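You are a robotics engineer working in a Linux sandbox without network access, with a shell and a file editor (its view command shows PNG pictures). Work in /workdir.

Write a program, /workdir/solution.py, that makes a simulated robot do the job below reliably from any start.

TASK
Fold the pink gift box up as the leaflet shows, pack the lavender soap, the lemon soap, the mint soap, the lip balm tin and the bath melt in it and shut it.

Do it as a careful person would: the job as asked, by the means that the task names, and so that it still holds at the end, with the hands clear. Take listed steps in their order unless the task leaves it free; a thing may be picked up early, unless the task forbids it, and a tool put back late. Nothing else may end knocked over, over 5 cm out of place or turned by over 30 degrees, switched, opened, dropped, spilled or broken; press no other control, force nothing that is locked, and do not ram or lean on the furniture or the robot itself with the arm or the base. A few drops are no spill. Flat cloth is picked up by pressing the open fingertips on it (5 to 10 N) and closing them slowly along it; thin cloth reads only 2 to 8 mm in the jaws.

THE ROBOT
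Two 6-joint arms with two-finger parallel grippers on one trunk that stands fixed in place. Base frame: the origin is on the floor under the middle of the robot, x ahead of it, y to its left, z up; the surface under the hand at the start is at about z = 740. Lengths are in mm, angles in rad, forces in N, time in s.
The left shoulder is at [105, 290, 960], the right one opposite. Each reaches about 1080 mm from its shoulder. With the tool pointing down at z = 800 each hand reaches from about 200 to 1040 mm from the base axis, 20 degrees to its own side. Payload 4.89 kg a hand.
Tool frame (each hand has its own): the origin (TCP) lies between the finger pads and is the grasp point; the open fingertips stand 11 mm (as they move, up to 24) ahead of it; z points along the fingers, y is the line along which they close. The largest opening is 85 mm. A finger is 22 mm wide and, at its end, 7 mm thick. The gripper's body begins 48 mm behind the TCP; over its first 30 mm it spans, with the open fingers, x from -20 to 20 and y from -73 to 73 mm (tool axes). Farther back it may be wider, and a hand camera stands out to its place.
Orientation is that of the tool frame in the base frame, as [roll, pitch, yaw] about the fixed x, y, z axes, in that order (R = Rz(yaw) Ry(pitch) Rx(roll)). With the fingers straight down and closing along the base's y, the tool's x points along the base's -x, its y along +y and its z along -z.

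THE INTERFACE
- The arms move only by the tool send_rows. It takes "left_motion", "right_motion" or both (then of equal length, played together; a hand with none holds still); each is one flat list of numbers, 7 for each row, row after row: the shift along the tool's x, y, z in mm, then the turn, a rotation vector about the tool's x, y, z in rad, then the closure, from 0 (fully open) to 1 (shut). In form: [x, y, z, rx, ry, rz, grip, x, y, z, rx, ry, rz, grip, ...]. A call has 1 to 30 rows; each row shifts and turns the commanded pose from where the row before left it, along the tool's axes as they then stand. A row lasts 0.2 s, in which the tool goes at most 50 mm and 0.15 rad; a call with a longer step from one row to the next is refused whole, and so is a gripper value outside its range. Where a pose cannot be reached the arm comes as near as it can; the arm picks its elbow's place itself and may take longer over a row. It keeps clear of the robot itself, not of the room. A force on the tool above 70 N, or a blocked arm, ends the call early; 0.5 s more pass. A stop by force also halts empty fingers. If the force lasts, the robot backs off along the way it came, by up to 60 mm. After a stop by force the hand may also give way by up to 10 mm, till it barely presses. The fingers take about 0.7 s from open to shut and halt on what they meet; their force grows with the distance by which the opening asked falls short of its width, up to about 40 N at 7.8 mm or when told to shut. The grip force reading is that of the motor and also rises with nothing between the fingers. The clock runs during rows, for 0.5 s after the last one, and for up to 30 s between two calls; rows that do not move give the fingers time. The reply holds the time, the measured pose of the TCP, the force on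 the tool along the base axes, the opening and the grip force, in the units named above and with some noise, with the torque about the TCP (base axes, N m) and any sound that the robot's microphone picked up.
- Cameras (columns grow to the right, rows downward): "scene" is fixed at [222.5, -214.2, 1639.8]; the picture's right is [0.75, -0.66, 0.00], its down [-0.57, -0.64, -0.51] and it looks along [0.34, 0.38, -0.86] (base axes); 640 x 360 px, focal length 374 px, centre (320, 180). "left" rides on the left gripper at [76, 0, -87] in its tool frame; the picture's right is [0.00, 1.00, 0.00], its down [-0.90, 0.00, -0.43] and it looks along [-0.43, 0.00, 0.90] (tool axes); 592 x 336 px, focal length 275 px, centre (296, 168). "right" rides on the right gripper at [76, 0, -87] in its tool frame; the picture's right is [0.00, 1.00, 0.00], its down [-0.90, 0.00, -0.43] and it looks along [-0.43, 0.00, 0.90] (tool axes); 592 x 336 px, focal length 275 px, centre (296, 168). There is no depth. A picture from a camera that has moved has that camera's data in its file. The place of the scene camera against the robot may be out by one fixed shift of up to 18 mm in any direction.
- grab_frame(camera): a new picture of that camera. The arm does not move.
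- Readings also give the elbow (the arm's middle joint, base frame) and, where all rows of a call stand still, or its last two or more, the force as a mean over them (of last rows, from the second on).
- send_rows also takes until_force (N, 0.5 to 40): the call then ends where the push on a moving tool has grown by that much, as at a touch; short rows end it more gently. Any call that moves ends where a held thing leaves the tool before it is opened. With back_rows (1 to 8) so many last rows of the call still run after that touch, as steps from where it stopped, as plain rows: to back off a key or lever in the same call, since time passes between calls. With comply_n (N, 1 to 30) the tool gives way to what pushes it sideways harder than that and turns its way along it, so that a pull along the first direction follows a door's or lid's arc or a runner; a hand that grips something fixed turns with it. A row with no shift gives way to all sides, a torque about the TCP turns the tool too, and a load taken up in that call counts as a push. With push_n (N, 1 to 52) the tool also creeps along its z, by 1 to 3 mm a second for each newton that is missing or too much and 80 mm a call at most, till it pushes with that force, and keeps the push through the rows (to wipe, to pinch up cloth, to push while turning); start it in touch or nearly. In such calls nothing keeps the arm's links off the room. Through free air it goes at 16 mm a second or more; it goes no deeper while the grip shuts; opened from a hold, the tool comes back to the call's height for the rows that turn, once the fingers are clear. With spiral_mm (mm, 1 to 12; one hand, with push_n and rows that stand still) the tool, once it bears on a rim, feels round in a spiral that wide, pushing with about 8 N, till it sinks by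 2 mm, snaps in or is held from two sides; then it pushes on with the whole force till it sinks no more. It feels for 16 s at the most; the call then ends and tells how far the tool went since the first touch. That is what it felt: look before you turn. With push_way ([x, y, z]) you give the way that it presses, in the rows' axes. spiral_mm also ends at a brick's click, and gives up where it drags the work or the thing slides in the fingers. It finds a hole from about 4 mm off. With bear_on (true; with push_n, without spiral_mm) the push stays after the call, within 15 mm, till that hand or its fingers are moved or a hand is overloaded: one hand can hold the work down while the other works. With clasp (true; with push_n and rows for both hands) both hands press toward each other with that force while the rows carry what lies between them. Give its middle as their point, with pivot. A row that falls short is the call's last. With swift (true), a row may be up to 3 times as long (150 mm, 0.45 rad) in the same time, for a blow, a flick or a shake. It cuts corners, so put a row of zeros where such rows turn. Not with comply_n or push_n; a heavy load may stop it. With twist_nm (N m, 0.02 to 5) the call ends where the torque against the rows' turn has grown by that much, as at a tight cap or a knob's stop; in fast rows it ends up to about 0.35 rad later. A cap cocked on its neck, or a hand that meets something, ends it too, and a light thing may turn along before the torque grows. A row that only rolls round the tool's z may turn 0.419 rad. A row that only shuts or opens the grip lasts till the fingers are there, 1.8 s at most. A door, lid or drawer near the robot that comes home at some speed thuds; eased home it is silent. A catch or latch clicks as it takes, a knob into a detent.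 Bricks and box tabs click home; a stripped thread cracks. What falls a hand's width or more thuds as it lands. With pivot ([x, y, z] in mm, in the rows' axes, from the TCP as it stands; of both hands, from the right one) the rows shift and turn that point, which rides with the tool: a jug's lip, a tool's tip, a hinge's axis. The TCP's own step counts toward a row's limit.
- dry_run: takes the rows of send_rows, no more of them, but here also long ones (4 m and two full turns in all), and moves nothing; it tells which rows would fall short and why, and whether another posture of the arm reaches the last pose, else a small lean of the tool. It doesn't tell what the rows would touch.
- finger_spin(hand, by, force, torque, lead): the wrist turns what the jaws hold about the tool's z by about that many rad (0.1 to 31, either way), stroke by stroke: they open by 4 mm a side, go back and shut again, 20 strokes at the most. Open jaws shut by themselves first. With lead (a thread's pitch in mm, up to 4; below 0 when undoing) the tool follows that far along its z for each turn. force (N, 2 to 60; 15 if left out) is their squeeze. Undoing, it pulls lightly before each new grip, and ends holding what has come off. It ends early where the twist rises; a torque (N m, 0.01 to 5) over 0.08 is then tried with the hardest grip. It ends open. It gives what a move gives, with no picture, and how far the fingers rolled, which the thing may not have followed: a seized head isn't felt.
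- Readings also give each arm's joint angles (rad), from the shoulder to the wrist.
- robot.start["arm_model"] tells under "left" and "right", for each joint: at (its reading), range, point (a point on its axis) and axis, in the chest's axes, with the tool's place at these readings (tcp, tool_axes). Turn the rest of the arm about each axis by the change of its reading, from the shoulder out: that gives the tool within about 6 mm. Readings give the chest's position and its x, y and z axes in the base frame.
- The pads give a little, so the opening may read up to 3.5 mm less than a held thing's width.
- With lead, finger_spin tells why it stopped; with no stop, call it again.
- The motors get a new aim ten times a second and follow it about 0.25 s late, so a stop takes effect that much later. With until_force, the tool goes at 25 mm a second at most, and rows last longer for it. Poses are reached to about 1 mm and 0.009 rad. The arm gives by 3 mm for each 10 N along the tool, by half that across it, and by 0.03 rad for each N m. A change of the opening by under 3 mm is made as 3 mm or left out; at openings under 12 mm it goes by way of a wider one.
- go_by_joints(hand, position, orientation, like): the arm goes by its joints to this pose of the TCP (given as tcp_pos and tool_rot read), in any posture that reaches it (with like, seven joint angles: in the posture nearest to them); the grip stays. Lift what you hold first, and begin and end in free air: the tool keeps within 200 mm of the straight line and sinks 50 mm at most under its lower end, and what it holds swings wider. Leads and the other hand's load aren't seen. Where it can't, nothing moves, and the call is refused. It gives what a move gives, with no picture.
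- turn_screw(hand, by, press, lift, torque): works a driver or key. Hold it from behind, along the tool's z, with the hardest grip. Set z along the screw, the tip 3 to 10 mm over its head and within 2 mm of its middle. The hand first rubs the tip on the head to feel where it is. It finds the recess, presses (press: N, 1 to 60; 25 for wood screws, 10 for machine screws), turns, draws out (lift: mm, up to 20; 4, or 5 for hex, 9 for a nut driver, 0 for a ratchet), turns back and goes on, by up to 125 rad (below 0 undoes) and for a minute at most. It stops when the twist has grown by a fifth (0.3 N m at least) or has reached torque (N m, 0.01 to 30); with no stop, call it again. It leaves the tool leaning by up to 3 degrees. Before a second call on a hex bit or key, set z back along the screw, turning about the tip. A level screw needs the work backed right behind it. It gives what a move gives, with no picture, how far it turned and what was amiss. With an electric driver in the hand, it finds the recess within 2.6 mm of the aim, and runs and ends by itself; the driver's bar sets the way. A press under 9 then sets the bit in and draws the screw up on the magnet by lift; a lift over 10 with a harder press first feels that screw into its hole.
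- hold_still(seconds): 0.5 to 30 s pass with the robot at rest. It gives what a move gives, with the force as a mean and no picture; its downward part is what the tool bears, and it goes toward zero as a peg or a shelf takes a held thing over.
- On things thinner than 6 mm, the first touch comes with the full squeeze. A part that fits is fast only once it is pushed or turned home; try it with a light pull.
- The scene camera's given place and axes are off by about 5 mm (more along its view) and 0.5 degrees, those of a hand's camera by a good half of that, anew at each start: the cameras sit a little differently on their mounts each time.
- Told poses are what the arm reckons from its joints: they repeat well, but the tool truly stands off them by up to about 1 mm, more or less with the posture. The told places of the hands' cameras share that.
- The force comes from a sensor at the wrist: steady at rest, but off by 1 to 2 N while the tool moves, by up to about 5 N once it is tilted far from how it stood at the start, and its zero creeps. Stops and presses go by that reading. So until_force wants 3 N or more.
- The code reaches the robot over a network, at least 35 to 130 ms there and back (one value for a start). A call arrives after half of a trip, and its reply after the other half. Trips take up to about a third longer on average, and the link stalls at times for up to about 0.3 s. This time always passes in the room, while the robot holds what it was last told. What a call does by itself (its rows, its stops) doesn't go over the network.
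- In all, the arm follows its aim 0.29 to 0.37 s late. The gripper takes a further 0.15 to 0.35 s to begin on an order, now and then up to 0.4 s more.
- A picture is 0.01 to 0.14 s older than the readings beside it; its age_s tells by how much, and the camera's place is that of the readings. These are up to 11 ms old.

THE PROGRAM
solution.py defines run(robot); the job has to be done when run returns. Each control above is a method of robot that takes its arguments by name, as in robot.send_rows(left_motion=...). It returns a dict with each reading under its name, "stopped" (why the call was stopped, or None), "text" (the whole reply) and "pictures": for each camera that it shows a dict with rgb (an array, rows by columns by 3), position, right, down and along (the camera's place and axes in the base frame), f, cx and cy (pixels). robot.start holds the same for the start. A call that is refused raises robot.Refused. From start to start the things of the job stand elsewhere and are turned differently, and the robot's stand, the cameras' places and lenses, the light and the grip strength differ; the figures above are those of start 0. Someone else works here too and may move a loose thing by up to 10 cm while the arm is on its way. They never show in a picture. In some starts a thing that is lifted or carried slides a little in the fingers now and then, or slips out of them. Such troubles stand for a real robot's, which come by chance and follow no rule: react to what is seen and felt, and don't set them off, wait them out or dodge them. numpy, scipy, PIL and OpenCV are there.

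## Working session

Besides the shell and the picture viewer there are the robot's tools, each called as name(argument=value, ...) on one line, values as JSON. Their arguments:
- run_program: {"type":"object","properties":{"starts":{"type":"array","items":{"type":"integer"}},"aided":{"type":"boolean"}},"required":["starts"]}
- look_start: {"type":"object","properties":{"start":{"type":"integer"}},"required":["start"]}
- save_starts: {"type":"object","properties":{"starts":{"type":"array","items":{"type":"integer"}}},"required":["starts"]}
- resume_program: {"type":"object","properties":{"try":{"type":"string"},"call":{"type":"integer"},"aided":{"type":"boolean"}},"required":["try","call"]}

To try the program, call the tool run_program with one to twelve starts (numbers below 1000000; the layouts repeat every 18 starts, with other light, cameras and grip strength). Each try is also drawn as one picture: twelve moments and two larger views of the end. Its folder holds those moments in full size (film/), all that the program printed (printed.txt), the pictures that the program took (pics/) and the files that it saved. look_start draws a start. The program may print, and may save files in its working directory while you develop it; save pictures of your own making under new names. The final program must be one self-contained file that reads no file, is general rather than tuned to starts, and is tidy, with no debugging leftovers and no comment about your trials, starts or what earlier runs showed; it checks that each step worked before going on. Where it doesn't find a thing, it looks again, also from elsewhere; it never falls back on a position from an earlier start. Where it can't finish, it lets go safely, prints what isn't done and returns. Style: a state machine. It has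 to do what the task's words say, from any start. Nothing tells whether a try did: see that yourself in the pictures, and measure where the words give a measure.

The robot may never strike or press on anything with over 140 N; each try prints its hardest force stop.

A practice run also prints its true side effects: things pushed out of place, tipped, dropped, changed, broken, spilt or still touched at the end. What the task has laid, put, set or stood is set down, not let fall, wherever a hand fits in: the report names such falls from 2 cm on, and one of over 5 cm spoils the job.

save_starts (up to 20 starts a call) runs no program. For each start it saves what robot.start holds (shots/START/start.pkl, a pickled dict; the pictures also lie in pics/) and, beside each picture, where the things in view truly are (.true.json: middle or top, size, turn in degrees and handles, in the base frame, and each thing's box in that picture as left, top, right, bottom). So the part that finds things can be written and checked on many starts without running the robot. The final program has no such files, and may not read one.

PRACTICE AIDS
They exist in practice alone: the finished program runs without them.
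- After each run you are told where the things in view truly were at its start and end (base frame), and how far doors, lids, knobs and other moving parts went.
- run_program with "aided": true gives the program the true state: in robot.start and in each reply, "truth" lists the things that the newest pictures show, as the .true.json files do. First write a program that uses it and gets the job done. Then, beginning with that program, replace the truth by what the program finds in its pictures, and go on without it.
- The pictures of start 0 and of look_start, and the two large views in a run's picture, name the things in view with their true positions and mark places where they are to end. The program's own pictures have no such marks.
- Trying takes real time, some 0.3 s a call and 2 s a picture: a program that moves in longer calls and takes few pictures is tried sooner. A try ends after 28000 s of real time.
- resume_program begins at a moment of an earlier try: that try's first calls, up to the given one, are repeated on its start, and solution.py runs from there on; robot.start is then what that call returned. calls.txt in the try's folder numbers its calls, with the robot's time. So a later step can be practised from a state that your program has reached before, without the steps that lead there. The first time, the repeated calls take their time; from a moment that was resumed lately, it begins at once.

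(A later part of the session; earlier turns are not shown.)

```bash
cd /workdir; ls; wc -l src/*; tail -60 runs/038_start54/log.txt
```

```text
build.sh
cfg.py
dev.py
dry.jsonl
dry.py
dry2.py
dry3.py
drymap.py
e1.py
e10.py
e11.py
e12.py
e13.py
e14.py
e15.py
e16.py
e2.py
e3.py
e4.py
e5.py
e6.py
e7.py
e8.py
e9.py
ed.py
fake.py
lay.py
lib0.py
lib1.py
lib2.py
mkresume.py
mont.py
pics
poses.pkl
rec.py
res.pkl
rooms
round.pkl
runs
shots
solution.py
src
src_031
src_035
src_036
src_038
st.py
start0
t1.py
t10.py
t11.py
t12.py
t13.py
t14.py
t15.py
t16.py
t17.py
t2.py
t3.py
t4.py
t5.py
t6.py
t7.py
t8.out
t8.py
t8s.py
t9.py
v
vis.py
  161 src/a_model.py
  283 src/b_sight.py
  174 src/c_move.py
  762 src/d_job.py
 1380 total
#374 773s views_from l (-104.2 -11.5 219.5) F(0 -1 -0) w85/0 r (104.5 61.4 220.0) F(1 -0 -0) w85/0
  TRACK #376 ok=0 a=0.21 cpu 0.8 err (-2.7 49.1 178.3) wt=80/87 
#377 779s views_from l (-61.0 116.8 329.2) F(-0 -1 -1) w85/0 r (333.4 -55.1 330.0) F(-0 -0 -1) w85/0
  TRACK #379 ok=0 a=0.11 cpu 0.7 err (3.3 86.8 -41.9) bw=95/50 ld=45/39 
#380 783s views_from l (-262.2 96.9 329.3) F(0 -0 -1) w85/0 r (126.8 -61.8 330.2) F(0 -1 -0) w85/0
  TRACK #382 ok=0 a=0.23 cpu 0.7 err (-1.2 111.5 -173.2) wt=80/87 iw=99/92 ld=21/39 f=87/66 rfe=84/90 
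#383 789s views_from l (125.5 130.5 329.3) F(-1 -1 -1) w85/0 r (541.9 -67.9 330.5) F(1 -1 -0) w85/0
  TRACK #385 ok=1 a=0.50 cpu 0.5 err (-7.9 43.4 -175.2) bw=29/50 ld=3/39 
#386 796s views_from l (-110.0 -23.0 219.2) F(-1 -0 -0) w85/0 r (97.8 49.0 220.4) F(1 0 -0) w85/0
  TRACK #388 ok=0 a=0.27 cpu 0.7 err (-1.3 54.8 -177.8) wt=80/87 
Setback while shutting the lid: the box does not look as it should.
#389 799s let_go l (-110.0 -23.0 219.2) F(-1 -0 -0) w85/0 r (97.8 48.9 220.3) F(1 -0 0) w85/0
#390 800s views_from l (-103.5 -11.3 219.8) F(-0 -1 -0) w85/0 r (104.3 61.5 219.6) F(-0 -0 0) w85/0
  TRACK #392 ok=0 a=0.14 cpu 0.8 err (-3.1 48.8 -180.0) wt=80/87 ld=44/39 f=60/66 
#393 807s views_from l (-60.8 117.0 330.0) F(-0 -0 -1) w85/0 r (333.6 -54.4 329.7) F(0 -1 0) w85/0
  TRACK #395 ok=0 a=0.25 cpu 0.8 err (0.2 50.9 -179.7) bw=90/50 ld=53/39 
#396 812s views_from l (-262.0 97.3 331.0) F(0 -0 -1) w85/0 r (127.5 -61.4 331.0) F(0 0 -1) w85/0
  TRACK #398 ok=0 a=0.27 cpu 0.6 err (-1.7 112.0 -175.3) wt=80/87 iw=99/92 ld=20/39 f=87/66 rfe=84/90 
#399 817s views_from l (125.9 130.8 330.4) F(-1 -0 -1) w85/0 r (541.9 -67.7 330.1) F(1 -0 -0) w85/0
  TRACK #401 ok=1 a=0.62 cpu 0.8 err (-6.6 43.2 -177.4) bw=30/50 ld=2/39 
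#402 824s views_from l (-109.1 -23.6 219.6) F(-0 -0 -0) w85/0 r (97.9 49.7 219.6) F(0 0 -0) w85/0
  TRACK #404 ok=0 a=0.24 cpu 0.7 err (0.2 54.7 179.4) wt=80/87 
Setback while shutting the lid: the box does not look as it should.
#405 827s let_go l (-109.2 -23.5 219.6) F(-1 -0 -1) w85/0 r (97.9 49.7 219.6) F(0 0 0) w85/0
#406 829s views_from l (-103.7 -11.2 220.5) F(-1 -1 -1) w85/0 r (104.3 61.2 220.3) F(1 -1 -0) w85/0
  TRACK #408 ok=0 a=0.20 cpu 0.7 err (-2.6 49.9 176.6) wt=80/87 f=60/66 
#409 835s views_from l (-61.5 117.0 330.6) F(-1 -0 -1) w85/0 r (333.7 -55.8 330.5) F(1 -0 -1) w85/0
  TRACK #411 ok=0 a=0.29 cpu 0.7 err (-0.4 63.7 0.9) bw=96/50 ld=80/39 f=90/66 
#412 840s views_from l (-261.9 97.0 330.3) F(-0 -0 -1) w85/0 r (127.1 -62.7 330.4) F(0 -1 -0) w85/0
  TRACK #414 ok=0 a=0.22 cpu 0.8 err (-0.6 111.9 -176.6) wt=80/87 iw=99/92 ld=19/39 f=86/66 rfe=84/90 
#415 846s views_from l (125.4 131.0 330.9) F(-1 -0 -1) w85/0 r (541.8 -69.2 331.0) F(0 -1 -1) w85/0
  TRACK #417 ok=1 a=0.55 cpu 0.8 err (-7.5 44.3 -176.1) bw=29/50 ld=3/39 
#418 854s views_from l (-109.1 -21.9 220.5) F(-0 -0 0) w85/0 r (98.5 50.5 220.3) F(1 -1 -1) w85/0
  TRACK #420 ok=0 a=0.25 cpu 0.6 err (-1.7 57.0 -177.6) wt=80/87 
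Setback while shutting the lid: the box does not look as it should.
#421 856s let_go l (-109.1 -21.9 220.5) F(-0 -0 -0) w85/0 r (98.6 50.3 220.3) F(1 -1 -1) w85/0
#422 858s views_from l (-104.4 -8.9 220.5) F(-1 -1 -0) w85/0 r (103.4 63.1 219.8) F(1 -0 -0) w85/0
  TRACK #424 ok=0 a=0.18 cpu 0.8 err (-4.1 50.5 178.8) wt=80/87 
#425 864s views_from l (-61.0 117.2 330.0) F(0 -1 -1) w85/0 r (332.7 -55.9 331.4) F(0 -0 -1) w85/0
  TRACK #427 ok=0 a=0.11 cpu 0.8 err (5.9 86.7 -40.0) bw=100/50 
#428 869s views_from l (-262.4 97.9 329.9) F(-0 -0 -1) w85/0 r (126.1 -61.8 330.6) F(0 -1 -1) w85/0
  TRACK #430 ok=0 a=0.28 cpu 0.8 err (-0.9 123.0 4.6) wt=80/87 iw=99/92 ld=45/39 f=73/66 rfe=84/90 
#431 875s views_from l (126.1 130.0 329.4) F(-0 -0 -1) w85/0 r (541.4 -69.7 332.1) F(-0 1 -1) w85/0
  TRACK #433 ok=0 a=0.41 cpu 0.8 err (-2.9 43.9 178.6) bw=102/50 f=78/66 
Setback while shutting the lid: the box is nowhere to be seen.
#434 879s let_go l (126.0 129.9 329.4) F(-0 0 -1) w85/0 r (541.3 -69.6 332.1) F(0 1 -0) w85/0
#435 884s views_from l (-108.2 -21.5 220.2) F(-0 -0 -0) w85/0 r (98.5 49.0 220.8) F(0 0 -0) w85/0
  TRACK #437 ok=0 a=0.20 cpu 0.8 err (-0.7 49.0 -179.8) wt=80/87 ld=46/39 f=61/66 
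#438 890s views_from l (-61.8 117.4 330.0) F(-0 -1 -1) w85/0 r (333.0 -56.7 330.9) F(-0 0 -1) w85/0
  TRACK #440 ok=0 a=0.25 cpu 0.9 err (0.8 48.0 179.8) bw=91/50 ld=52/39 f=52/66 
#441 895s views_from l (-263.1 97.6 330.5) F(-0 -0 -1) w85/0 r (126.6 -62.2 331.0) F(0 0 -1) w85/0
  TRACK #443 ok=0 a=0.31 cpu 0.7 err (-4.5 115.2 -173.0) wt=80/87 iw=99/92 ld=60/39 f=73/66 rfe=84/90 
#444 901s views_from l (125.0 131.4 329.9) F(-0 -0 -1) w85/0 r (542.1 -69.8 330.9) F(-0 -0 -0) w85/0
  TRACK #446 ok=1 a=0.51 cpu 0.8 err (-4.5 43.7 3.0) bw=92/50 ld=86/39 f=90/66 
#447 909s views_from l (-116.1 68.5 220.0) F(-0 -0 -0) w85/0 r (104.1 78.9 221.2) F(0 -0 0) w85/0
  TRACK #449 ok=0 a=0.19 cpu 0.8 err (-0.1 51.1 1.2) bw=90/50 ld=85/39 f=90/66 
Setback while shutting the lid: the box does not look as it should.
#450 912s let_go l (-116.1 68.5 220.0) F(-0 -0 -0) w85/0 r (104.1 78.9 221.2) F(0 -0 -0) w85/0
Not done: shutting the lid.
Not packed: nothing.
```

```bash
cd /workdir; cat src/a_model.py
```

```text
"""Fold the pink gift box as its leaflet shows, pack five things in it and shut it.

Lengths are in mm and angles in degrees; heights count from the table top.  The box's own
frame has its origin under the middle of the base, u to its right and v toward its lid.
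"""
import re
from collections import Counter, namedtuple
from contextlib import suppress
from enum import Enum

import cv2
import numpy as np
from scipy.spatial.transform import Rotation

TABLE_Z = 740.0
HANDS = ('left', 'right')
OTHER = {'left': 'right', 'right': 'left'}
SIGN = {'left': -1, 'right': 1, 'front': -1, 'back': 1}


class Setback(Exception):
    """A step did not work out."""


def require(condition, what_is_wrong):
    if not condition:
        raise Setback(what_is_wrong)


# ---------------------------------------------------------------- geometry

def vec(*values):
    return np.array(values, float)


UP = vec(0, 0, 1)


def sin(angle):
    return np.sin(np.radians(angle))


def cos(angle):
    return np.cos(np.radians(angle))


def heading(angle):
    """The level unit vector at this angle."""
    return vec(cos(angle), sin(angle), 0)


def rotation(axis, angle):
    return Rotation.from_rotvec(np.radians(angle) * np.asarray(axis, float)).as_matrix()


class Frame:
    """A frame that lies on the table."""

    def __init__(self, x=0.0, y=0.0, yaw=0.0):
        self.origin, self.yaw, self.axes = vec(x, y, 0), yaw, rotation(UP, yaw)

    def outward(self, points):
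        return self.origin + np.asarray(points, float) @ self.axes.T

    def inward(self, points):
        return (np.asarray(points, float) - self.origin) @ self.axes


# ---------------------------------------------------------------- the box and its contents

CARD = 3.0
HALF_WIDTH, HALF_DEPTH, WALL = 91.5, 76.5, 48.2
EAR_CREASE, WING_CREASE, FLAP_CREASE = 73.2, 87.0, 267.4
WALL_TOP, LID_LENGTH, WING_DEPTH, FLAP_DEPTH = 6.7, 142.9, 39.0, 39.6

# A panel runs from its crease in the direction `way`; its outline starts and ends at the crease.
Panel = namedtuple('Panel', 'parent crease way outline cut')


def mirrored(*half):
    return list(half) + [(-u, v) for u, v in reversed(half)]


def blank_panels():
    """The panels of the flat blank, each after the one that it hangs on."""
    panels = {
        'front wall': Panel('base', (0, -76.5), 270, mirrored((91.5, -75), (91.5, -124.7)), False),
        'wall top': Panel('front wall', (0, -124.7), 270, mirrored((91.5, -123.2), (91.5, -131.4)), False),
        'inner wall': Panel('wall top', (0, -131.4), 270, mirrored(
            (89, -129.9), (87, -178), (65, -178), (64, -181.5), (33, -181.5), (32, -178)), True),
        'back wall': Panel('base', (0, 76.5), 90, mirrored((91.5, 75), (91.5, 124.5)), False),
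        'lid': Panel('back wall', (0, 124.5), 90, mirrored((88, 123), (88, 267.4)), False),
        'flap': Panel('lid', (0, 267.4), 90, mirrored((83, 265.9), (81, 280), (69, 307.5)), True),
    }
    side = (90, -73.2), (139.7, -73.2), (139.7, 73.2), (90, 73.2)
    wing = (85.5, 129.5), (95, 131), (103, 136.5), (112, 145.5), (121, 158), (127, 173), (127, 246), (85.5, 261)
    for hand in HANDS:
        s, way = SIGN[hand], 90 - 90 * SIGN[hand]
        panels[f'{hand} side'] = Panel('base', (s * HALF_WIDTH, 0), way, [(s * u, v) for u, v in side], True)
        panels[f'{hand} wing'] = Panel('lid', (s * WING_CREASE, 0), way, [(s * u, v) for u, v in wing], True)
        for end, tip in (('front', 133.5), ('back', 129.5)):
            t, ear = SIGN[end], ((92, 71.7), (92, tip), (128, tip), (138, tip - 19), (138, 71.7))
            panels[f'{hand} {end} ear'] = Panel(
                f'{hand} side', (0, t * EAR_CREASE), 90 * t, [(s * u, t * v) for u, v in ear], True)
    return {'base': Panel(None, (0, HALF_DEPTH), 270, mirrored((91.5, 76.5), (91.5, -76.5)), False), **panels}


PANELS = blank_panels()

# A place is in the box's frame, and its `spin` is the heading of the hand there.  Filled in this order,
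# the places leave room for the fingers between the things, and for the wings and the flap along the walls.
Place = namedtuple('Place', 'middle spin')
SOAP_PLACES = Place((0, 36), 270), Place((48, 21), 360), Place((-48, 21), 360)
ROUND_PLACES = Place((33, -31), 270), Place((-33, -31), 270)
SPARE_PLACE = Place((-33, -19), 270)  # for a soap that has to be taken anew

Thing = namedtuple('Thing', 'name width length places')
THINGS = (
    Thing('lavender soap', 34, 52, SOAP_PLACES),
    Thing('lemon soap', 34, 52, SOAP_PLACES),
    Thing('mint soap', 34, 52, SOAP_PLACES),
    Thing('lip balm tin', 40, 40, ROUND_PLACES),
    Thing('bath melt', 44, 44, ROUND_PLACES),
)
THICKNESS, THING_FOOT, THING_TOP, TRAY_RIM, HEADROOM = 18, 4.0, 22.0, 14.0, 40
Sighting = namedtuple('Sighting', 'middle yaw tall')
# A grip's `lean` is toward its `spin`, along the faces of the fingers.  One of no width is a push.
Grip = namedtuple('Grip', 'spot spin width lean drawback in_the_way', defaults=(0, 0, None))


def covers(thing, sighting, points):
    """Which of these points of the table the thing lies on."""
    corner = thing.width / 2 if thing.length == thing.width else 3
    beyond = abs(Frame(*sighting.middle, sighting.yaw).inward(points)[..., :2]) - vec(thing.length, thing.width) / 2
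    return np.linalg.norm(np.maximum(beyond + corner, 0), axis=-1) < corner


def fold_up(shape):
    """The box's faces and upturned cut edges in its own frame, as (corners, normal, is_face).

    `shape` holds each panel's angle, and 'tipped': 1 where the box rests on its lid, else 0.
    """
    placed, parts = {None: (np.eye(3), np.zeros(3))}, []
    for name, panel in PANELS.items():
        angle = shape[name] if panel.parent else shape['tipped'] * shape['back wall']
        crease = vec(*panel.crease, CARD / 2)
        turn = rotation(heading(panel.way - 90), angle)
        axes, shift = placed[panel.parent]
        axes, shift = placed[name] = axes @ turn, shift + axes @ (crease - turn @ crease)
        corners = np.array([(u, v, CARD / 2) for u, v in panel.outline]) @ axes.T + shift
        half = axes[:, 2] * CARD / 2
        parts += [(corners + half, half, True), (corners - half, -half, True)]
        if panel.cut and abs(axes[2, 2]) < 0.8:
            for a, b in zip(corners, corners[1:]):
                out = np.cross(b - a, axes[:, 2]) / np.linalg.norm(b - a)
                out *= np.sign(out @ (a - corners.mean(0)))
                if out[2] > 0.5:
                    parts.append((np.array([a + half, b + half, b - half, a - half]), out, False))
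    return sorted(parts, key=lambda part: part[0][:, 2].mean())
```

```bash
cd /workdir; cat src/b_sight.py src/c_move.py
```

```text
# ---------------------------------------------------------------- seeing

MAP_ORIGIN, MAP_CELL, MAP_SHAPE = vec(150, -600), 3.0, (300, 500)


def blur(image, sigma):
    return cv2.GaussianBlur(image, (0, 0), sigma)


def grow(mask, radius):
    disc = cv2.getStructuringElement(cv2.MORPH_ELLIPSE, (2 * radius + 1, 2 * radius + 1))
    return cv2.dilate(mask.astype(np.uint8), disc) > 0


def gradient(image):
    """The change from one cell to the next, along rows and along columns."""
    return cv2.Sobel(image, cv2.CV_32F, 0, 1) / 8, cv2.Sobel(image, cv2.CV_32F, 1, 0) / 8


def colours(magenta, warmth):
    """Where a picture has the colour of each of the coloured things."""
    return {'lavender soap': (magenta > 0.35) & (warmth < 0.12), 'lemon soap': (magenta < -0.3) & (warmth > 0.65),
            'mint soap': (magenta < -0.3) & (warmth < 0.65), 'bath melt': warmth < -0.4}


class View:
    """A picture from a hand's camera, with the colour measures that the finders use."""

    def __init__(self, hand, picture, fingers):
        self.hand = hand
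        self.origin = np.array(picture['position'], float) - TABLE_Z * UP
        self.axes = np.array([picture[axis] for axis in ('right', 'down', 'along')], float)
        self.focus, self.centre = picture['f'], vec(picture['cx'], picture['cy'])
        rgb = blur(np.asarray(picture['rgb'])[..., :3].astype(np.float32), 0.7)
        red, green, blue = np.log(rgb + 8).transpose(2, 0, 1)
        value = rgb.max(2)
        self.known = (~grow(value < 0.24 * np.percentile(value, 70), 2)).astype(np.float32)
        for corners in fingers:
            seen = (corners - self.origin) @ self.axes.T
            hull = cv2.convexHull(np.int32(self.centre + self.focus * seen[:, :2] / seen[:, 2:]))
            cv2.fillConvexPoly(self.known, hull, 0)
        self.in_sight = (~grow(~grow(self.known, 14), 14)).astype(np.float32)  # small shadows hide nothing
        self.light, self.warmth = green, red - blue
        magenta = red + blue - 2 * green
        plain = magenta[(self.known > 0) & (magenta > -0.35) & (magenta < 0.2)]
        self.magenta = magenta - (np.median(plain) if plain.size else 0)
        # Glare pales the card, so its edge is set halfway between the colours on either side.
        card, rest = self.level(self.magenta > 0.2, 0.45), self.level(self.magenta < 0.2, 0.0)
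        self.pink = np.clip(0.5 + (self.magenta - (card + rest) / 2) / (0.7 * (card - rest)), 0, 1)

    def level(self, mask, usual):
        """The mean magenta of the mask's inside near each pixel."""
        weight = self.known * ~grow(~mask, 2)
        return (blur(weight * np.clip(self.magenta, -0.15, 0.8), 5) + 0.01 * usual) / (blur(weight, 5) + 0.01)


class Sight:
    """Finds the box and the things.  `state` holds the box's pose and shape, and for each camera
    how it sits on its mount: a shift along and a turn about its three axes."""

    POSE = ('x', 'y', 'yaw')
    MOUNTS = tuple((hand, index) for hand in HANDS for index in range(6))

    def __init__(self):
        self.state = dict.fromkeys((*self.POSE, *PANELS, 'tipped', *self.MOUNTS), 0.0)

    def frame(self):
        return Frame(*(self.state[key] for key in self.POSE))

    def camera(self, view, state=None):
        mount = vec(*((state or self.state)[view.hand, index] for index in range(6)))
        return view.origin + mount[:3] @ view.axes, rotation(mount[3:], 1) @ view.axes

    def project(self, view, points, state=None):
        origin, axes = self.camera(view, state)
        seen = (points - origin) @ axes.T
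        return view.centre - 0.5 + view.focus * seen[..., :2] / np.maximum(seen[..., 2:], 20)

    def from_above(self, view, image, height, origin=MAP_ORIGIN, cell=MAP_CELL, shape=MAP_SHAPE):
        """`image` laid on a level plane, rows running along x and columns along y."""
        x, y = np.indices(shape) * cell + origin[:, None, None]
        pixels = self.project(view, np.dstack([x, y, np.full(shape, height)])).astype(np.float32)
        return cv2.remap(image, pixels[..., 0], pixels[..., 1], cv2.INTER_LINEAR)

    # The box: its model is drawn as a camera would see it and matched with the pink pixels.

    def draw(self, view, state, parts, fine=3):
        frame = Frame(*(state[key] for key in self.POSE))
        eye = frame.inward(self.camera(view, state)[0])
        parts = [part for part in parts if (eye - part[0][0]) @ part[1] > 0]
        pixels = self.project(view, frame.outward(np.vstack([part[0] for part in parts])), state)
        pixels = np.round(((pixels + 0.5) * fine - 0.5) * 16).astype(np.int32)
        canvas = np.zeros(np.array(view.pink.shape) * fine, np.uint8)
        for polygon, part in zip(np.split(pixels, np.cumsum([len(part[0]) for part in parts])), parts):
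            cv2.fillPoly(canvas, [polygon], 255 * part[2], shift=4)
        return cv2.resize(canvas, view.pink.shape[::-1], interpolation=cv2.INTER_AREA) / np.float32(255)

    def misfit(self, views, state, sigma):
        parts, thin = fold_up(state), max(1, int(sigma))
        return np.concatenate([
            blur((self.draw(view, state, parts) - view.pink) * view.known, sigma)[::thin, ::thin].ravel()
            for view in views]) * thin * sigma ** 0.5 / 4

    def refine(self, views, keys, sigmas):
        """Gauss-Newton steps on these parts of the state, one for each blur."""
        def scale(key):
            if key in self.MOUNTS:
                return (1.0, 3.0) if key[1] < 3 else (0.15, 0.3)
            return {'x': (1, 100), 'y': (1, 100), 'yaw': (0.3, 30)}.get(key, (1.0, 8.0))

        steps, spreads = np.array([scale(key) for key in keys], float).T
        start = vec(*(self.state[key] for key in keys))
        for sigma in sigmas:
            now = vec(*(self.state[key] for key in keys))
            misfit = self.misfit(views, self.state, sigma)
            slopes = np.array([
                (self.misfit(views, {**self.state, key: self.state[key] + step}, sigma) - misfit) / step
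                for key, step in zip(keys, steps * max(0.5, sigma / 3))], np.float32)
            now -= np.linalg.solve(slopes @ slopes.T + np.diag(spreads ** -2),
                                   slopes @ misfit + (now - start) / spreads ** 2)
            self.state.update(zip(keys, now))

    def choose(self, views, shapes):
        """Take on that one of these partial shapes which fits best."""
        costs = [np.square(self.misfit(views, {**self.state, **shape}, 1.5)).sum() for shape in shapes]
        self.state.update(shapes[int(np.argmin(costs))])

    def agreement(self, views):
        """How well the model's outline lies on the pink one: 1 at best, 0 by chance."""
        parts, right, count = [part for part in fold_up(self.state) if part[2]], 0, 0
        for view in views:
            inside = self.draw(view, self.state, parts) > 0.5
            band = grow(inside, 6) & grow(~inside, 6) & (view.known > 0)
            right += (inside == (view.pink > 0.5))[band].sum()
            count += band.sum()
        return 2 * right / count - 1 if count > 1500 else 0.0

    def search(self, views, choices=()):
        """Look for the box's ground plan all over the table.  True where it is found."""
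        faces = [part[0] for part in fold_up(self.state) if part[2]]
        seen = sum(self.from_above(view, (view.pink - 0.5) * view.known, CARD) for view in views)
        seen = cv2.copyMakeBorder(np.clip(seen, -0.5, 0.5), *[115] * 4, cv2.BORDER_CONSTANT)
        best = -np.inf
        for yaw in range(-225, 135, 4):
            plan = np.zeros((231, 231), np.uint8)
            for face in faces:
                cells = (face @ rotation(UP, yaw).T)[:, 1::-1] / MAP_CELL + 115
                cv2.fillPoly(plan, [np.round(cells).astype(np.int32)], 1)
            scores = cv2.matchTemplate(seen, 2 * plan.astype(np.float32) - grow(plan, 8), cv2.TM_CCORR)
            if scores.max() > best:
                best = scores.max()
                x, y = MAP_ORIGIN + MAP_CELL * np.array(np.unravel_index(scores.argmax(), scores.shape))
                self.state.update(x=x, y=y, yaw=yaw)
        return self.track(views, choices)

    def track(self, views, choices=()):
        """Fit the box's pose, and its shape among each of `choices`.  True where it fits."""
        loose = [key for key in PANELS if any(key in shapes[0] for shapes in choices)]
        self.refine(views, self.POSE, (8, 5, 3, 2))
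        for shapes in choices:
            self.choose(views, shapes)
        self.refine(views, (*self.POSE, *loose), (3, 2, 1, 1))
        return self.agreement(views) > 0.45

    def calibrate(self, views):
        """Fit the cameras' mounts to views of the box from several sides."""
        self.refine(views, self.POSE + self.MOUNTS, (5, 3, 2, 1, 1, 1))
        return self.agreement(views) > 0.7

    def room(self, views):
        """A map of the distance from anything on the table that is not pink."""
        edges = np.zeros(MAP_SHAPE, bool)
        for view in views:
            sharp = (np.hypot(*gradient(view.warmth)) > 0.055) & ~grow((view.pink > 0.5) | (view.known == 0), 4)
            _, labels, stats, _ = cv2.connectedComponentsWithStats(sharp.astype(np.uint8))
            sharp &= (stats[:, cv2.CC_STAT_AREA] > 60)[labels]
            edges |= self.from_above(view, sharp.astype(np.float32), 8.0) > 0.5
        edges[:int((325 - MAP_ORIGIN[0]) / MAP_CELL)] = False  # the table's own front edge
        return cv2.distanceTransform((~edges).astype(np.uint8), cv2.DIST_L2, 5) * MAP_CELL

    # The things.

    def find(self, view, thing, near, radius):
        """A Sighting of the thing within `radius` of `near`, or None."""
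        origin, shape = vec(*near[:2]) - radius - 40, (int(2 * radius) + 80,) * 2

        def above(image):
            return self.from_above(view, image, THING_TOP, origin, 1.0, shape)

        found = self.find_round(view, thing, above, origin) if thing.length == thing.width else None
        found = found or self.find_coloured(view, thing, above, origin)
        return found if found and np.abs(found.middle - near[:2]).max() < radius else None

    def find_coloured(self, view, thing, above, origin):
        """A patch of the thing's colour that is in plain sight and has its size, lying flat or on edge."""
        colour = colours(above(view.magenta), above(view.warmth)).get(thing.name, False) & (above(view.known) > 0.5)
        colour = cv2.morphologyEx(colour.astype(np.uint8), cv2.MORPH_OPEN, np.ones((5, 5)))
        in_sight = cv2.erode(above(view.in_sight), np.ones((5, 5)), borderValue=0)
        eye, yaws = self.camera(view)[0], np.arange(0, 180, 1.0)
        along, across = np.array([cos(yaws), sin(yaws)]), np.array([-sin(yaws), cos(yaws)])
        best, found = 0.45, None
        for contour in cv2.findContours(colour, cv2.RETR_EXTERNAL, cv2.CHAIN_APPROX_NONE)[0]:
            cells = contour[:, 0, ::-1]
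            if len(cells) < 80 or in_sight[tuple(cells.T)].mean() < 0.85:
                continue
            for tall, wide in ((THICKNESS, thing.width), (thing.width, THICKNESS)):
                # The blob takes in the side that faces the camera; the upper face is what remains
                # when the blob's corners are shifted by as much as the foot seems to be.
                blob = eye[:2] + (origin + cells - eye[:2]) * (eye[2] - THING_FOOT - tall) / (eye[2] - THING_TOP)
                foot = (eye[:2] - (blob.max(0) + blob.min(0)) / 2) * (tall - 3) / (eye[2] - THING_FOOT)
                length, width = (np.ptp(blob @ axis, axis=0) - abs(foot @ axis) for axis in (along, across))
                i = int(np.argmin(np.where(length >= width, length * width, np.inf)))
                error = abs(length[i] / thing.length - 1) + abs(width[i] - wide) / thing.width + 0.12 * (tall > wide)
                if error < best:
                    axes = np.array([along[:, i], across[:, i]])
                    spans = blob @ axes.T
                    best, found = error, Sighting((spans.max(0) + spans.min(0)) / 2 @ axes - foot / 2, yaws[i], tall)
        return found

    @staticmethod
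    def find_round(view, thing, above, origin):
        """A white label with a darker rim all round, which is blue on the bath melt; or the tin's bare foot."""
        dx, dy = (change * (above(view.known) > 0.99) for change in gradient(above(view.light)))
        x, y = np.indices((51, 51), np.float32) - 25

        def ring(radius):
            weights = np.exp(-0.5 * (np.hypot(x, y) - radius) ** 2)
            return weights / weights.sum()

        def edge(angle, nearest, farthest, sense):
            """For each middle, how surely the picture has such an edge on this spoke, between these radii."""
            c, s = np.float32((cos(angle), sin(angle)))
            spoke = (abs(y * c - x * s) < 0.7) & (x * c + y * s > nearest) & (x * c + y * s < farthest)
            sureness = np.clip((sense(dx * c + dy * s) - abs(dy * c - dx * s)) / 0.05, 0, 1)
            return cv2.dilate(sureness, spoke.astype(np.uint8), borderValue=0)

        grey = abs(cv2.filter2D(above(view.magenta), -1, ring(11))) < 0.2
        bluer = cv2.filter2D(above(view.warmth), -1, ring(11) - ring(20.5)) > 0.1
        is_melt, label = thing.name == 'bath melt', 0.425 * thing.width
        likely = grey & bluer if is_melt else grey & ~bluer & ~grow(above(view.warmth) < -0.4, 17)
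        flat, tilted = (label - 1.2, label + 1.2, np.negative, 0.75), (label - 4, label + 2.5, np.negative, 0.85)
        upside_down = (thing.width / 2 - 2, thing.width / 2 + 1.2, np.abs, 0.8)
        for *circle, enough in (flat, tilted) if is_melt else (flat, tilted, upside_down):
            score = likely * np.mean([edge(angle, *circle) for angle in range(0, 360, 15)], 0)
            if score.max() > enough:
                peak = (score > 0.95 * score.max()) & grow(score == score.max(), 4)
                return Sighting(origin + np.argwhere(peak).mean(0), 0, THICKNESS)
        return None

    def grips(self, view, thing, found):
        """The ways to take the thing or to push it over, each with its drawback."""
        def above(image):
            return self.from_above(view, image, TRAY_RIM, found.middle - 70, 1.0, (141, 141))

        x, y = np.indices((141, 141)) - 70
        ground = np.dstack([found.middle[0] + x, found.middle[1] + y, 0 * x])
        u, v, _ = abs(self.frame().inward(ground)).transpose(2, 0, 1)
        walls = abs(np.maximum(u - HALF_WIDTH, v - HALF_DEPTH + 2)) < 3
        sightings = {other: self.find(view, other, found.middle, 75) for other in THINGS if other is not thing}
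        neighbours = {other: covers(other, seen, ground) for other, seen in sightings.items() if seen}
        clutter = (np.any(list(colours(above(view.magenta), above(view.warmth)).values()), 0)
                   + np.minimum(np.hypot(*gradient(blur(above(view.light), 1))) / 0.08, 1) ** 2)

        ways = [(found.yaw, 0, 3.5)]
        if found.tall == THICKNESS and thing.length == thing.width:
            ways += [(spin, thing.width, 0) for spin in range(0, 180, 10)]
        elif found.tall < HEADROOM:
            across = thing.width if found.tall == THICKNESS else THICKNESS
            ways += [(found.yaw, across, 0), (found.yaw + 90, thing.length, 0.35)]
        for spin, width, drawback in ways:
            lane, beside = abs(x * cos(spin) + y * sin(spin)) < 12, abs(y * cos(spin) - x * sin(spin)) - width / 2
            on_walls = walls[lane & (beside < (26 if width else 44))].mean()
            drawback += 4 * (on_walls > 0) + 10 * on_walls
            if not width:
                yield Grip(found.middle, spin, width, drawback=drawback)
            elif not walls[lane & (beside < 8)].any():
                drawback += np.average(clutter, weights=np.clip(23 - beside, 0, 8) * lane * (beside > 5))
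                under = {other: mask[lane & (abs(beside - 9) < 4)].mean() for other, mask in neighbours.items()}
                in_the_way = max(under, key=under.get) if any(under.values()) else None
                drawback += bool(in_the_way) + 3 * sum(under.values())
                yield Grip(found.middle, spin, width, drawback=drawback, in_the_way=in_the_way)


# ---------------------------------------------------------------- moving

FULL_OPENING, ROW_TIME, ROWS_A_CALL = 85.0, 0.2, 30
STIFFNESS = vec(4, 4, 3)  # newtons for each mm that a hand gives way
LEAST_SPIN = {'left': -8, 'right': 48}  # each wrist is kept within one turn from this heading
POINTING_DOWN = np.diag([1.0, -1.0, -1.0])
UPRIGHT = (0, 0)
# Points of the tool: the end of the shut fingers, and its edges away from and toward the camera.
TIP, TOE, HEEL = vec(0, 0, 24), vec(-11, 0, 24), vec(11, 0, 24)

Aim = namedtuple('Aim', 'position axes opening')


def attitude(spin, lean):
    """The tool's axes: its camera side heads for `spin`, its wrist leans by the level vector `lean`."""
    return rotation((-lean[1], lean[0], 0), 1) @ rotation(UP, spin) @ POINTING_DOWN


def spin_and_lean(axes):
    back = -axes[:, 2]
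    level = np.hypot(*back[:2])
    lean = back[:2] / max(level, 1e-9) * np.degrees(np.arctan2(level, back[2]))
    x = (attitude(0, lean) @ POINTING_DOWN).T @ axes[:, 0]
    return np.degrees(np.arctan2(x[1], x[0])), lean


def turn_between(start, end):
    """The rotation vector from one aim to another, in radians about the tool's axes."""
    return Rotation.from_matrix(start.axes.T @ end.axes).as_rotvec()


def part_way(start, end, share):
    return Aim(start.position + share * (end.position - start.position),
               start.axes @ Rotation.from_rotvec(share * turn_between(start, end)).as_matrix(), end.opening)


class Way:
    """A path for one hand, told by where a point of its tool goes in a frame."""

    def __init__(self, arms, hand, frame, point):
        self.arms, self.hand, self.frame, self.point = arms, hand, frame, vec(*point)
        self.aims = [arms.aim[hand]]

    def end(self):
        return self.frame.inward(self.aims[-1].position + self.aims[-1].axes @ self.point)

    def to(self, goal=None, spin=None, lean=None, opening=None, step=45):
        """Go straight there, by at most `step` a row.  What is left out stays as it is."""
        start, (start_spin, start_lean) = self.end(), spin_and_lean(self.frame.axes.T @ self.aims[-1].axes)
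        least = LEAST_SPIN[self.hand] - self.frame.yaw
        start_spin = (start_spin - least) % 360 + least
        shift = np.zeros(3) if goal is None else vec(*goal) - start
        twist = 0 if spin is None else (spin - least) % 360 + least - start_spin
        tilt = np.zeros(2) if lean is None else vec(*lean[:2]) - start_lean
        opening = self.aims[-1].opening if opening is None else opening
        length, turn = np.linalg.norm(shift), np.radians(abs(twist) + np.linalg.norm(tilt))
        count = int(np.ceil(max(1, length / step, turn / 0.14, (length + turn * np.linalg.norm(self.point)) / 48)))
        for share in np.arange(1, count + 1) / count:
            axes = self.frame.axes @ attitude(start_spin + share * twist, start_lean + share * tilt)
            self.aims.append(Aim(self.frame.outward(start + share * shift) - axes @ self.point, axes, opening))
        return self

    def through(self, goals, step=45):
        for goal in goals:
            self.to(goal, step=step)
        return self

    def up_to(self, height):
        u, v, z = self.end()
        return self.to((u, v, max(z, height)))

    def wait(self, seconds=ROW_TIME):
        self.aims += self.aims[-1:] * round(seconds / ROW_TIME)
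        return self

    def grip(self, opening):
        return self.to(opening=opening).wait(0.6)

    def go(self, **options):
        return self.arms.play(self, **options)


class Arms:
    """Plays ways on the robot.  `aim` is where each hand is meant to be, `sent` where the robot
    takes it to be commanded; the two part when a call is stopped."""

    def __init__(self, robot):
        self.robot, self.reading, self.clicks = robot, robot.start, 0
        self.shoulder = {hand: vec(*robot.start['arm_model'][hand]['point'][0][:2]) for hand in HANDS}
        self.aim = {hand: Aim(*self.pose(hand), min(self.width(hand), FULL_OPENING)) for hand in HANDS}
        self.sent = dict(self.aim)

    def pose(self, hand):
        return (vec(*self.reading[f'{hand}_tcp_pos']) - TABLE_Z * UP,
                Rotation.from_euler('xyz', self.reading[f'{hand}_tool_rot']).as_matrix())

    def force(self, hand):
        return vec(*self.reading[f'{hand}_ft_force'])

    def width(self, hand):
        return self.reading[f'{hand}_width']

    def measured(self, hand):
        return Aim(*self.pose(hand), self.aim[hand].opening)

    def accept_pose(self, hand):
        self.aim[hand] = self.sent[hand] = self.measured(hand)

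    def has_followed(self, hand, slack):
        """Whether the hand is where it was sent, but for what it gives way under load."""
        give = np.linalg.norm(self.force(hand)) / STIFFNESS.min()
        return np.linalg.norm(self.pose(hand)[0] - self.sent[hand].position) < slack + give

    def reach_left(self, hand, points):
        """By how much these places of the wrist are within the arm's reach and clear of both shoulders."""
        distances = {side: np.linalg.norm(points[:, :2] - self.shoulder[side], axis=1) for side in HANDS}
        return min(905 - distances[hand].max(), min(map(min, distances.values())) - 285)

    def rows(self, hand, aims):
        numbers = []
        for aim in aims:
            last, self.sent[hand] = self.sent[hand], aim
            numbers += [*last.axes.T @ (aim.position - last.position), *turn_between(last, aim),
                        np.clip(1 - aim.opening / FULL_OPENING, 0, 1)]
        return [float(number) for number in numbers]

    def can_follow(self, way):
        sent = dict(self.sent)
        motion = self.rows(way.hand, way.aims[:0:-3][::-1])
        self.sent = sent
        return 'fall short' not in self.robot.dry_run(**{f'{way.hand}_motion': motion})['text']

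    def play(self, *ways, carrying=False, slack=10, **options):
        """Move the hands along their ways together.  True where they ended early, at a touch."""
        count = max(len(way.aims) for way in ways)
        pending = {way.hand: (way.aims + way.aims[-1:] * count)[1:count] for way in ways}
        self.aim.update({hand: aims[-1] for hand, aims in pending.items()})
        interruptions = 0
        while any(pending.values()):
            motions = {f'{hand}_motion': self.rows(hand, aims[:ROWS_A_CALL]) for hand, aims in pending.items()}
            self.reading = self.robot.send_rows(**motions, **options)
            self.clicks += self.reading['text'].count('click')
            stop = self.reading['stopped']
            if not stop:
                require(all(self.has_followed(hand, slack) for hand in pending), 'an arm could not reach')
                pending = {hand: aims[ROWS_A_CALL:] for hand, aims in pending.items()}
            elif 'left the tool' in stop and not carrying:
                interruptions += 1
                require(interruptions <= 5, 'the fingers are jammed')
                pending = self.resumed(pending, int(re.search(r'row (\d+)', stop)[1]))
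            else:
                require('changed by as much' in stop, stop.split(';')[0])
                for way in ways:
                    self.accept_pose(way.hand)
                return True
        return False

    def resumed(self, pending, row):
        """What remains after a stop in this row, led into from where both hands now stand."""
        count, remaining = len(next(iter(pending.values()))), {}
        for hand in HANDS:
            aims = pending.get(hand, [self.aim[hand]] * count)[min(row, count) - 1:]
            self.sent[hand] = self.measured(hand)
            remaining[hand] = [part_way(self.sent[hand], aims[0], share) for share in (0.25, 0.5, 0.75)] + aims
        return remaining

    def view(self, hand):
        position, axes = self.pose(hand)
        finger = np.array([(x, self.width(hand) / 2 + y, z) for x in (-13, 13)
                           for y, z in ((-2, 13), (10, 13), (-2, -30), (22, -30))])
        fingers = [position + (finger * (1, side, 1)) @ axes.T for side in (-1, 1)]
        return View(hand, self.robot.grab_frame(camera=hand)['pictures'][hand], fingers)
```

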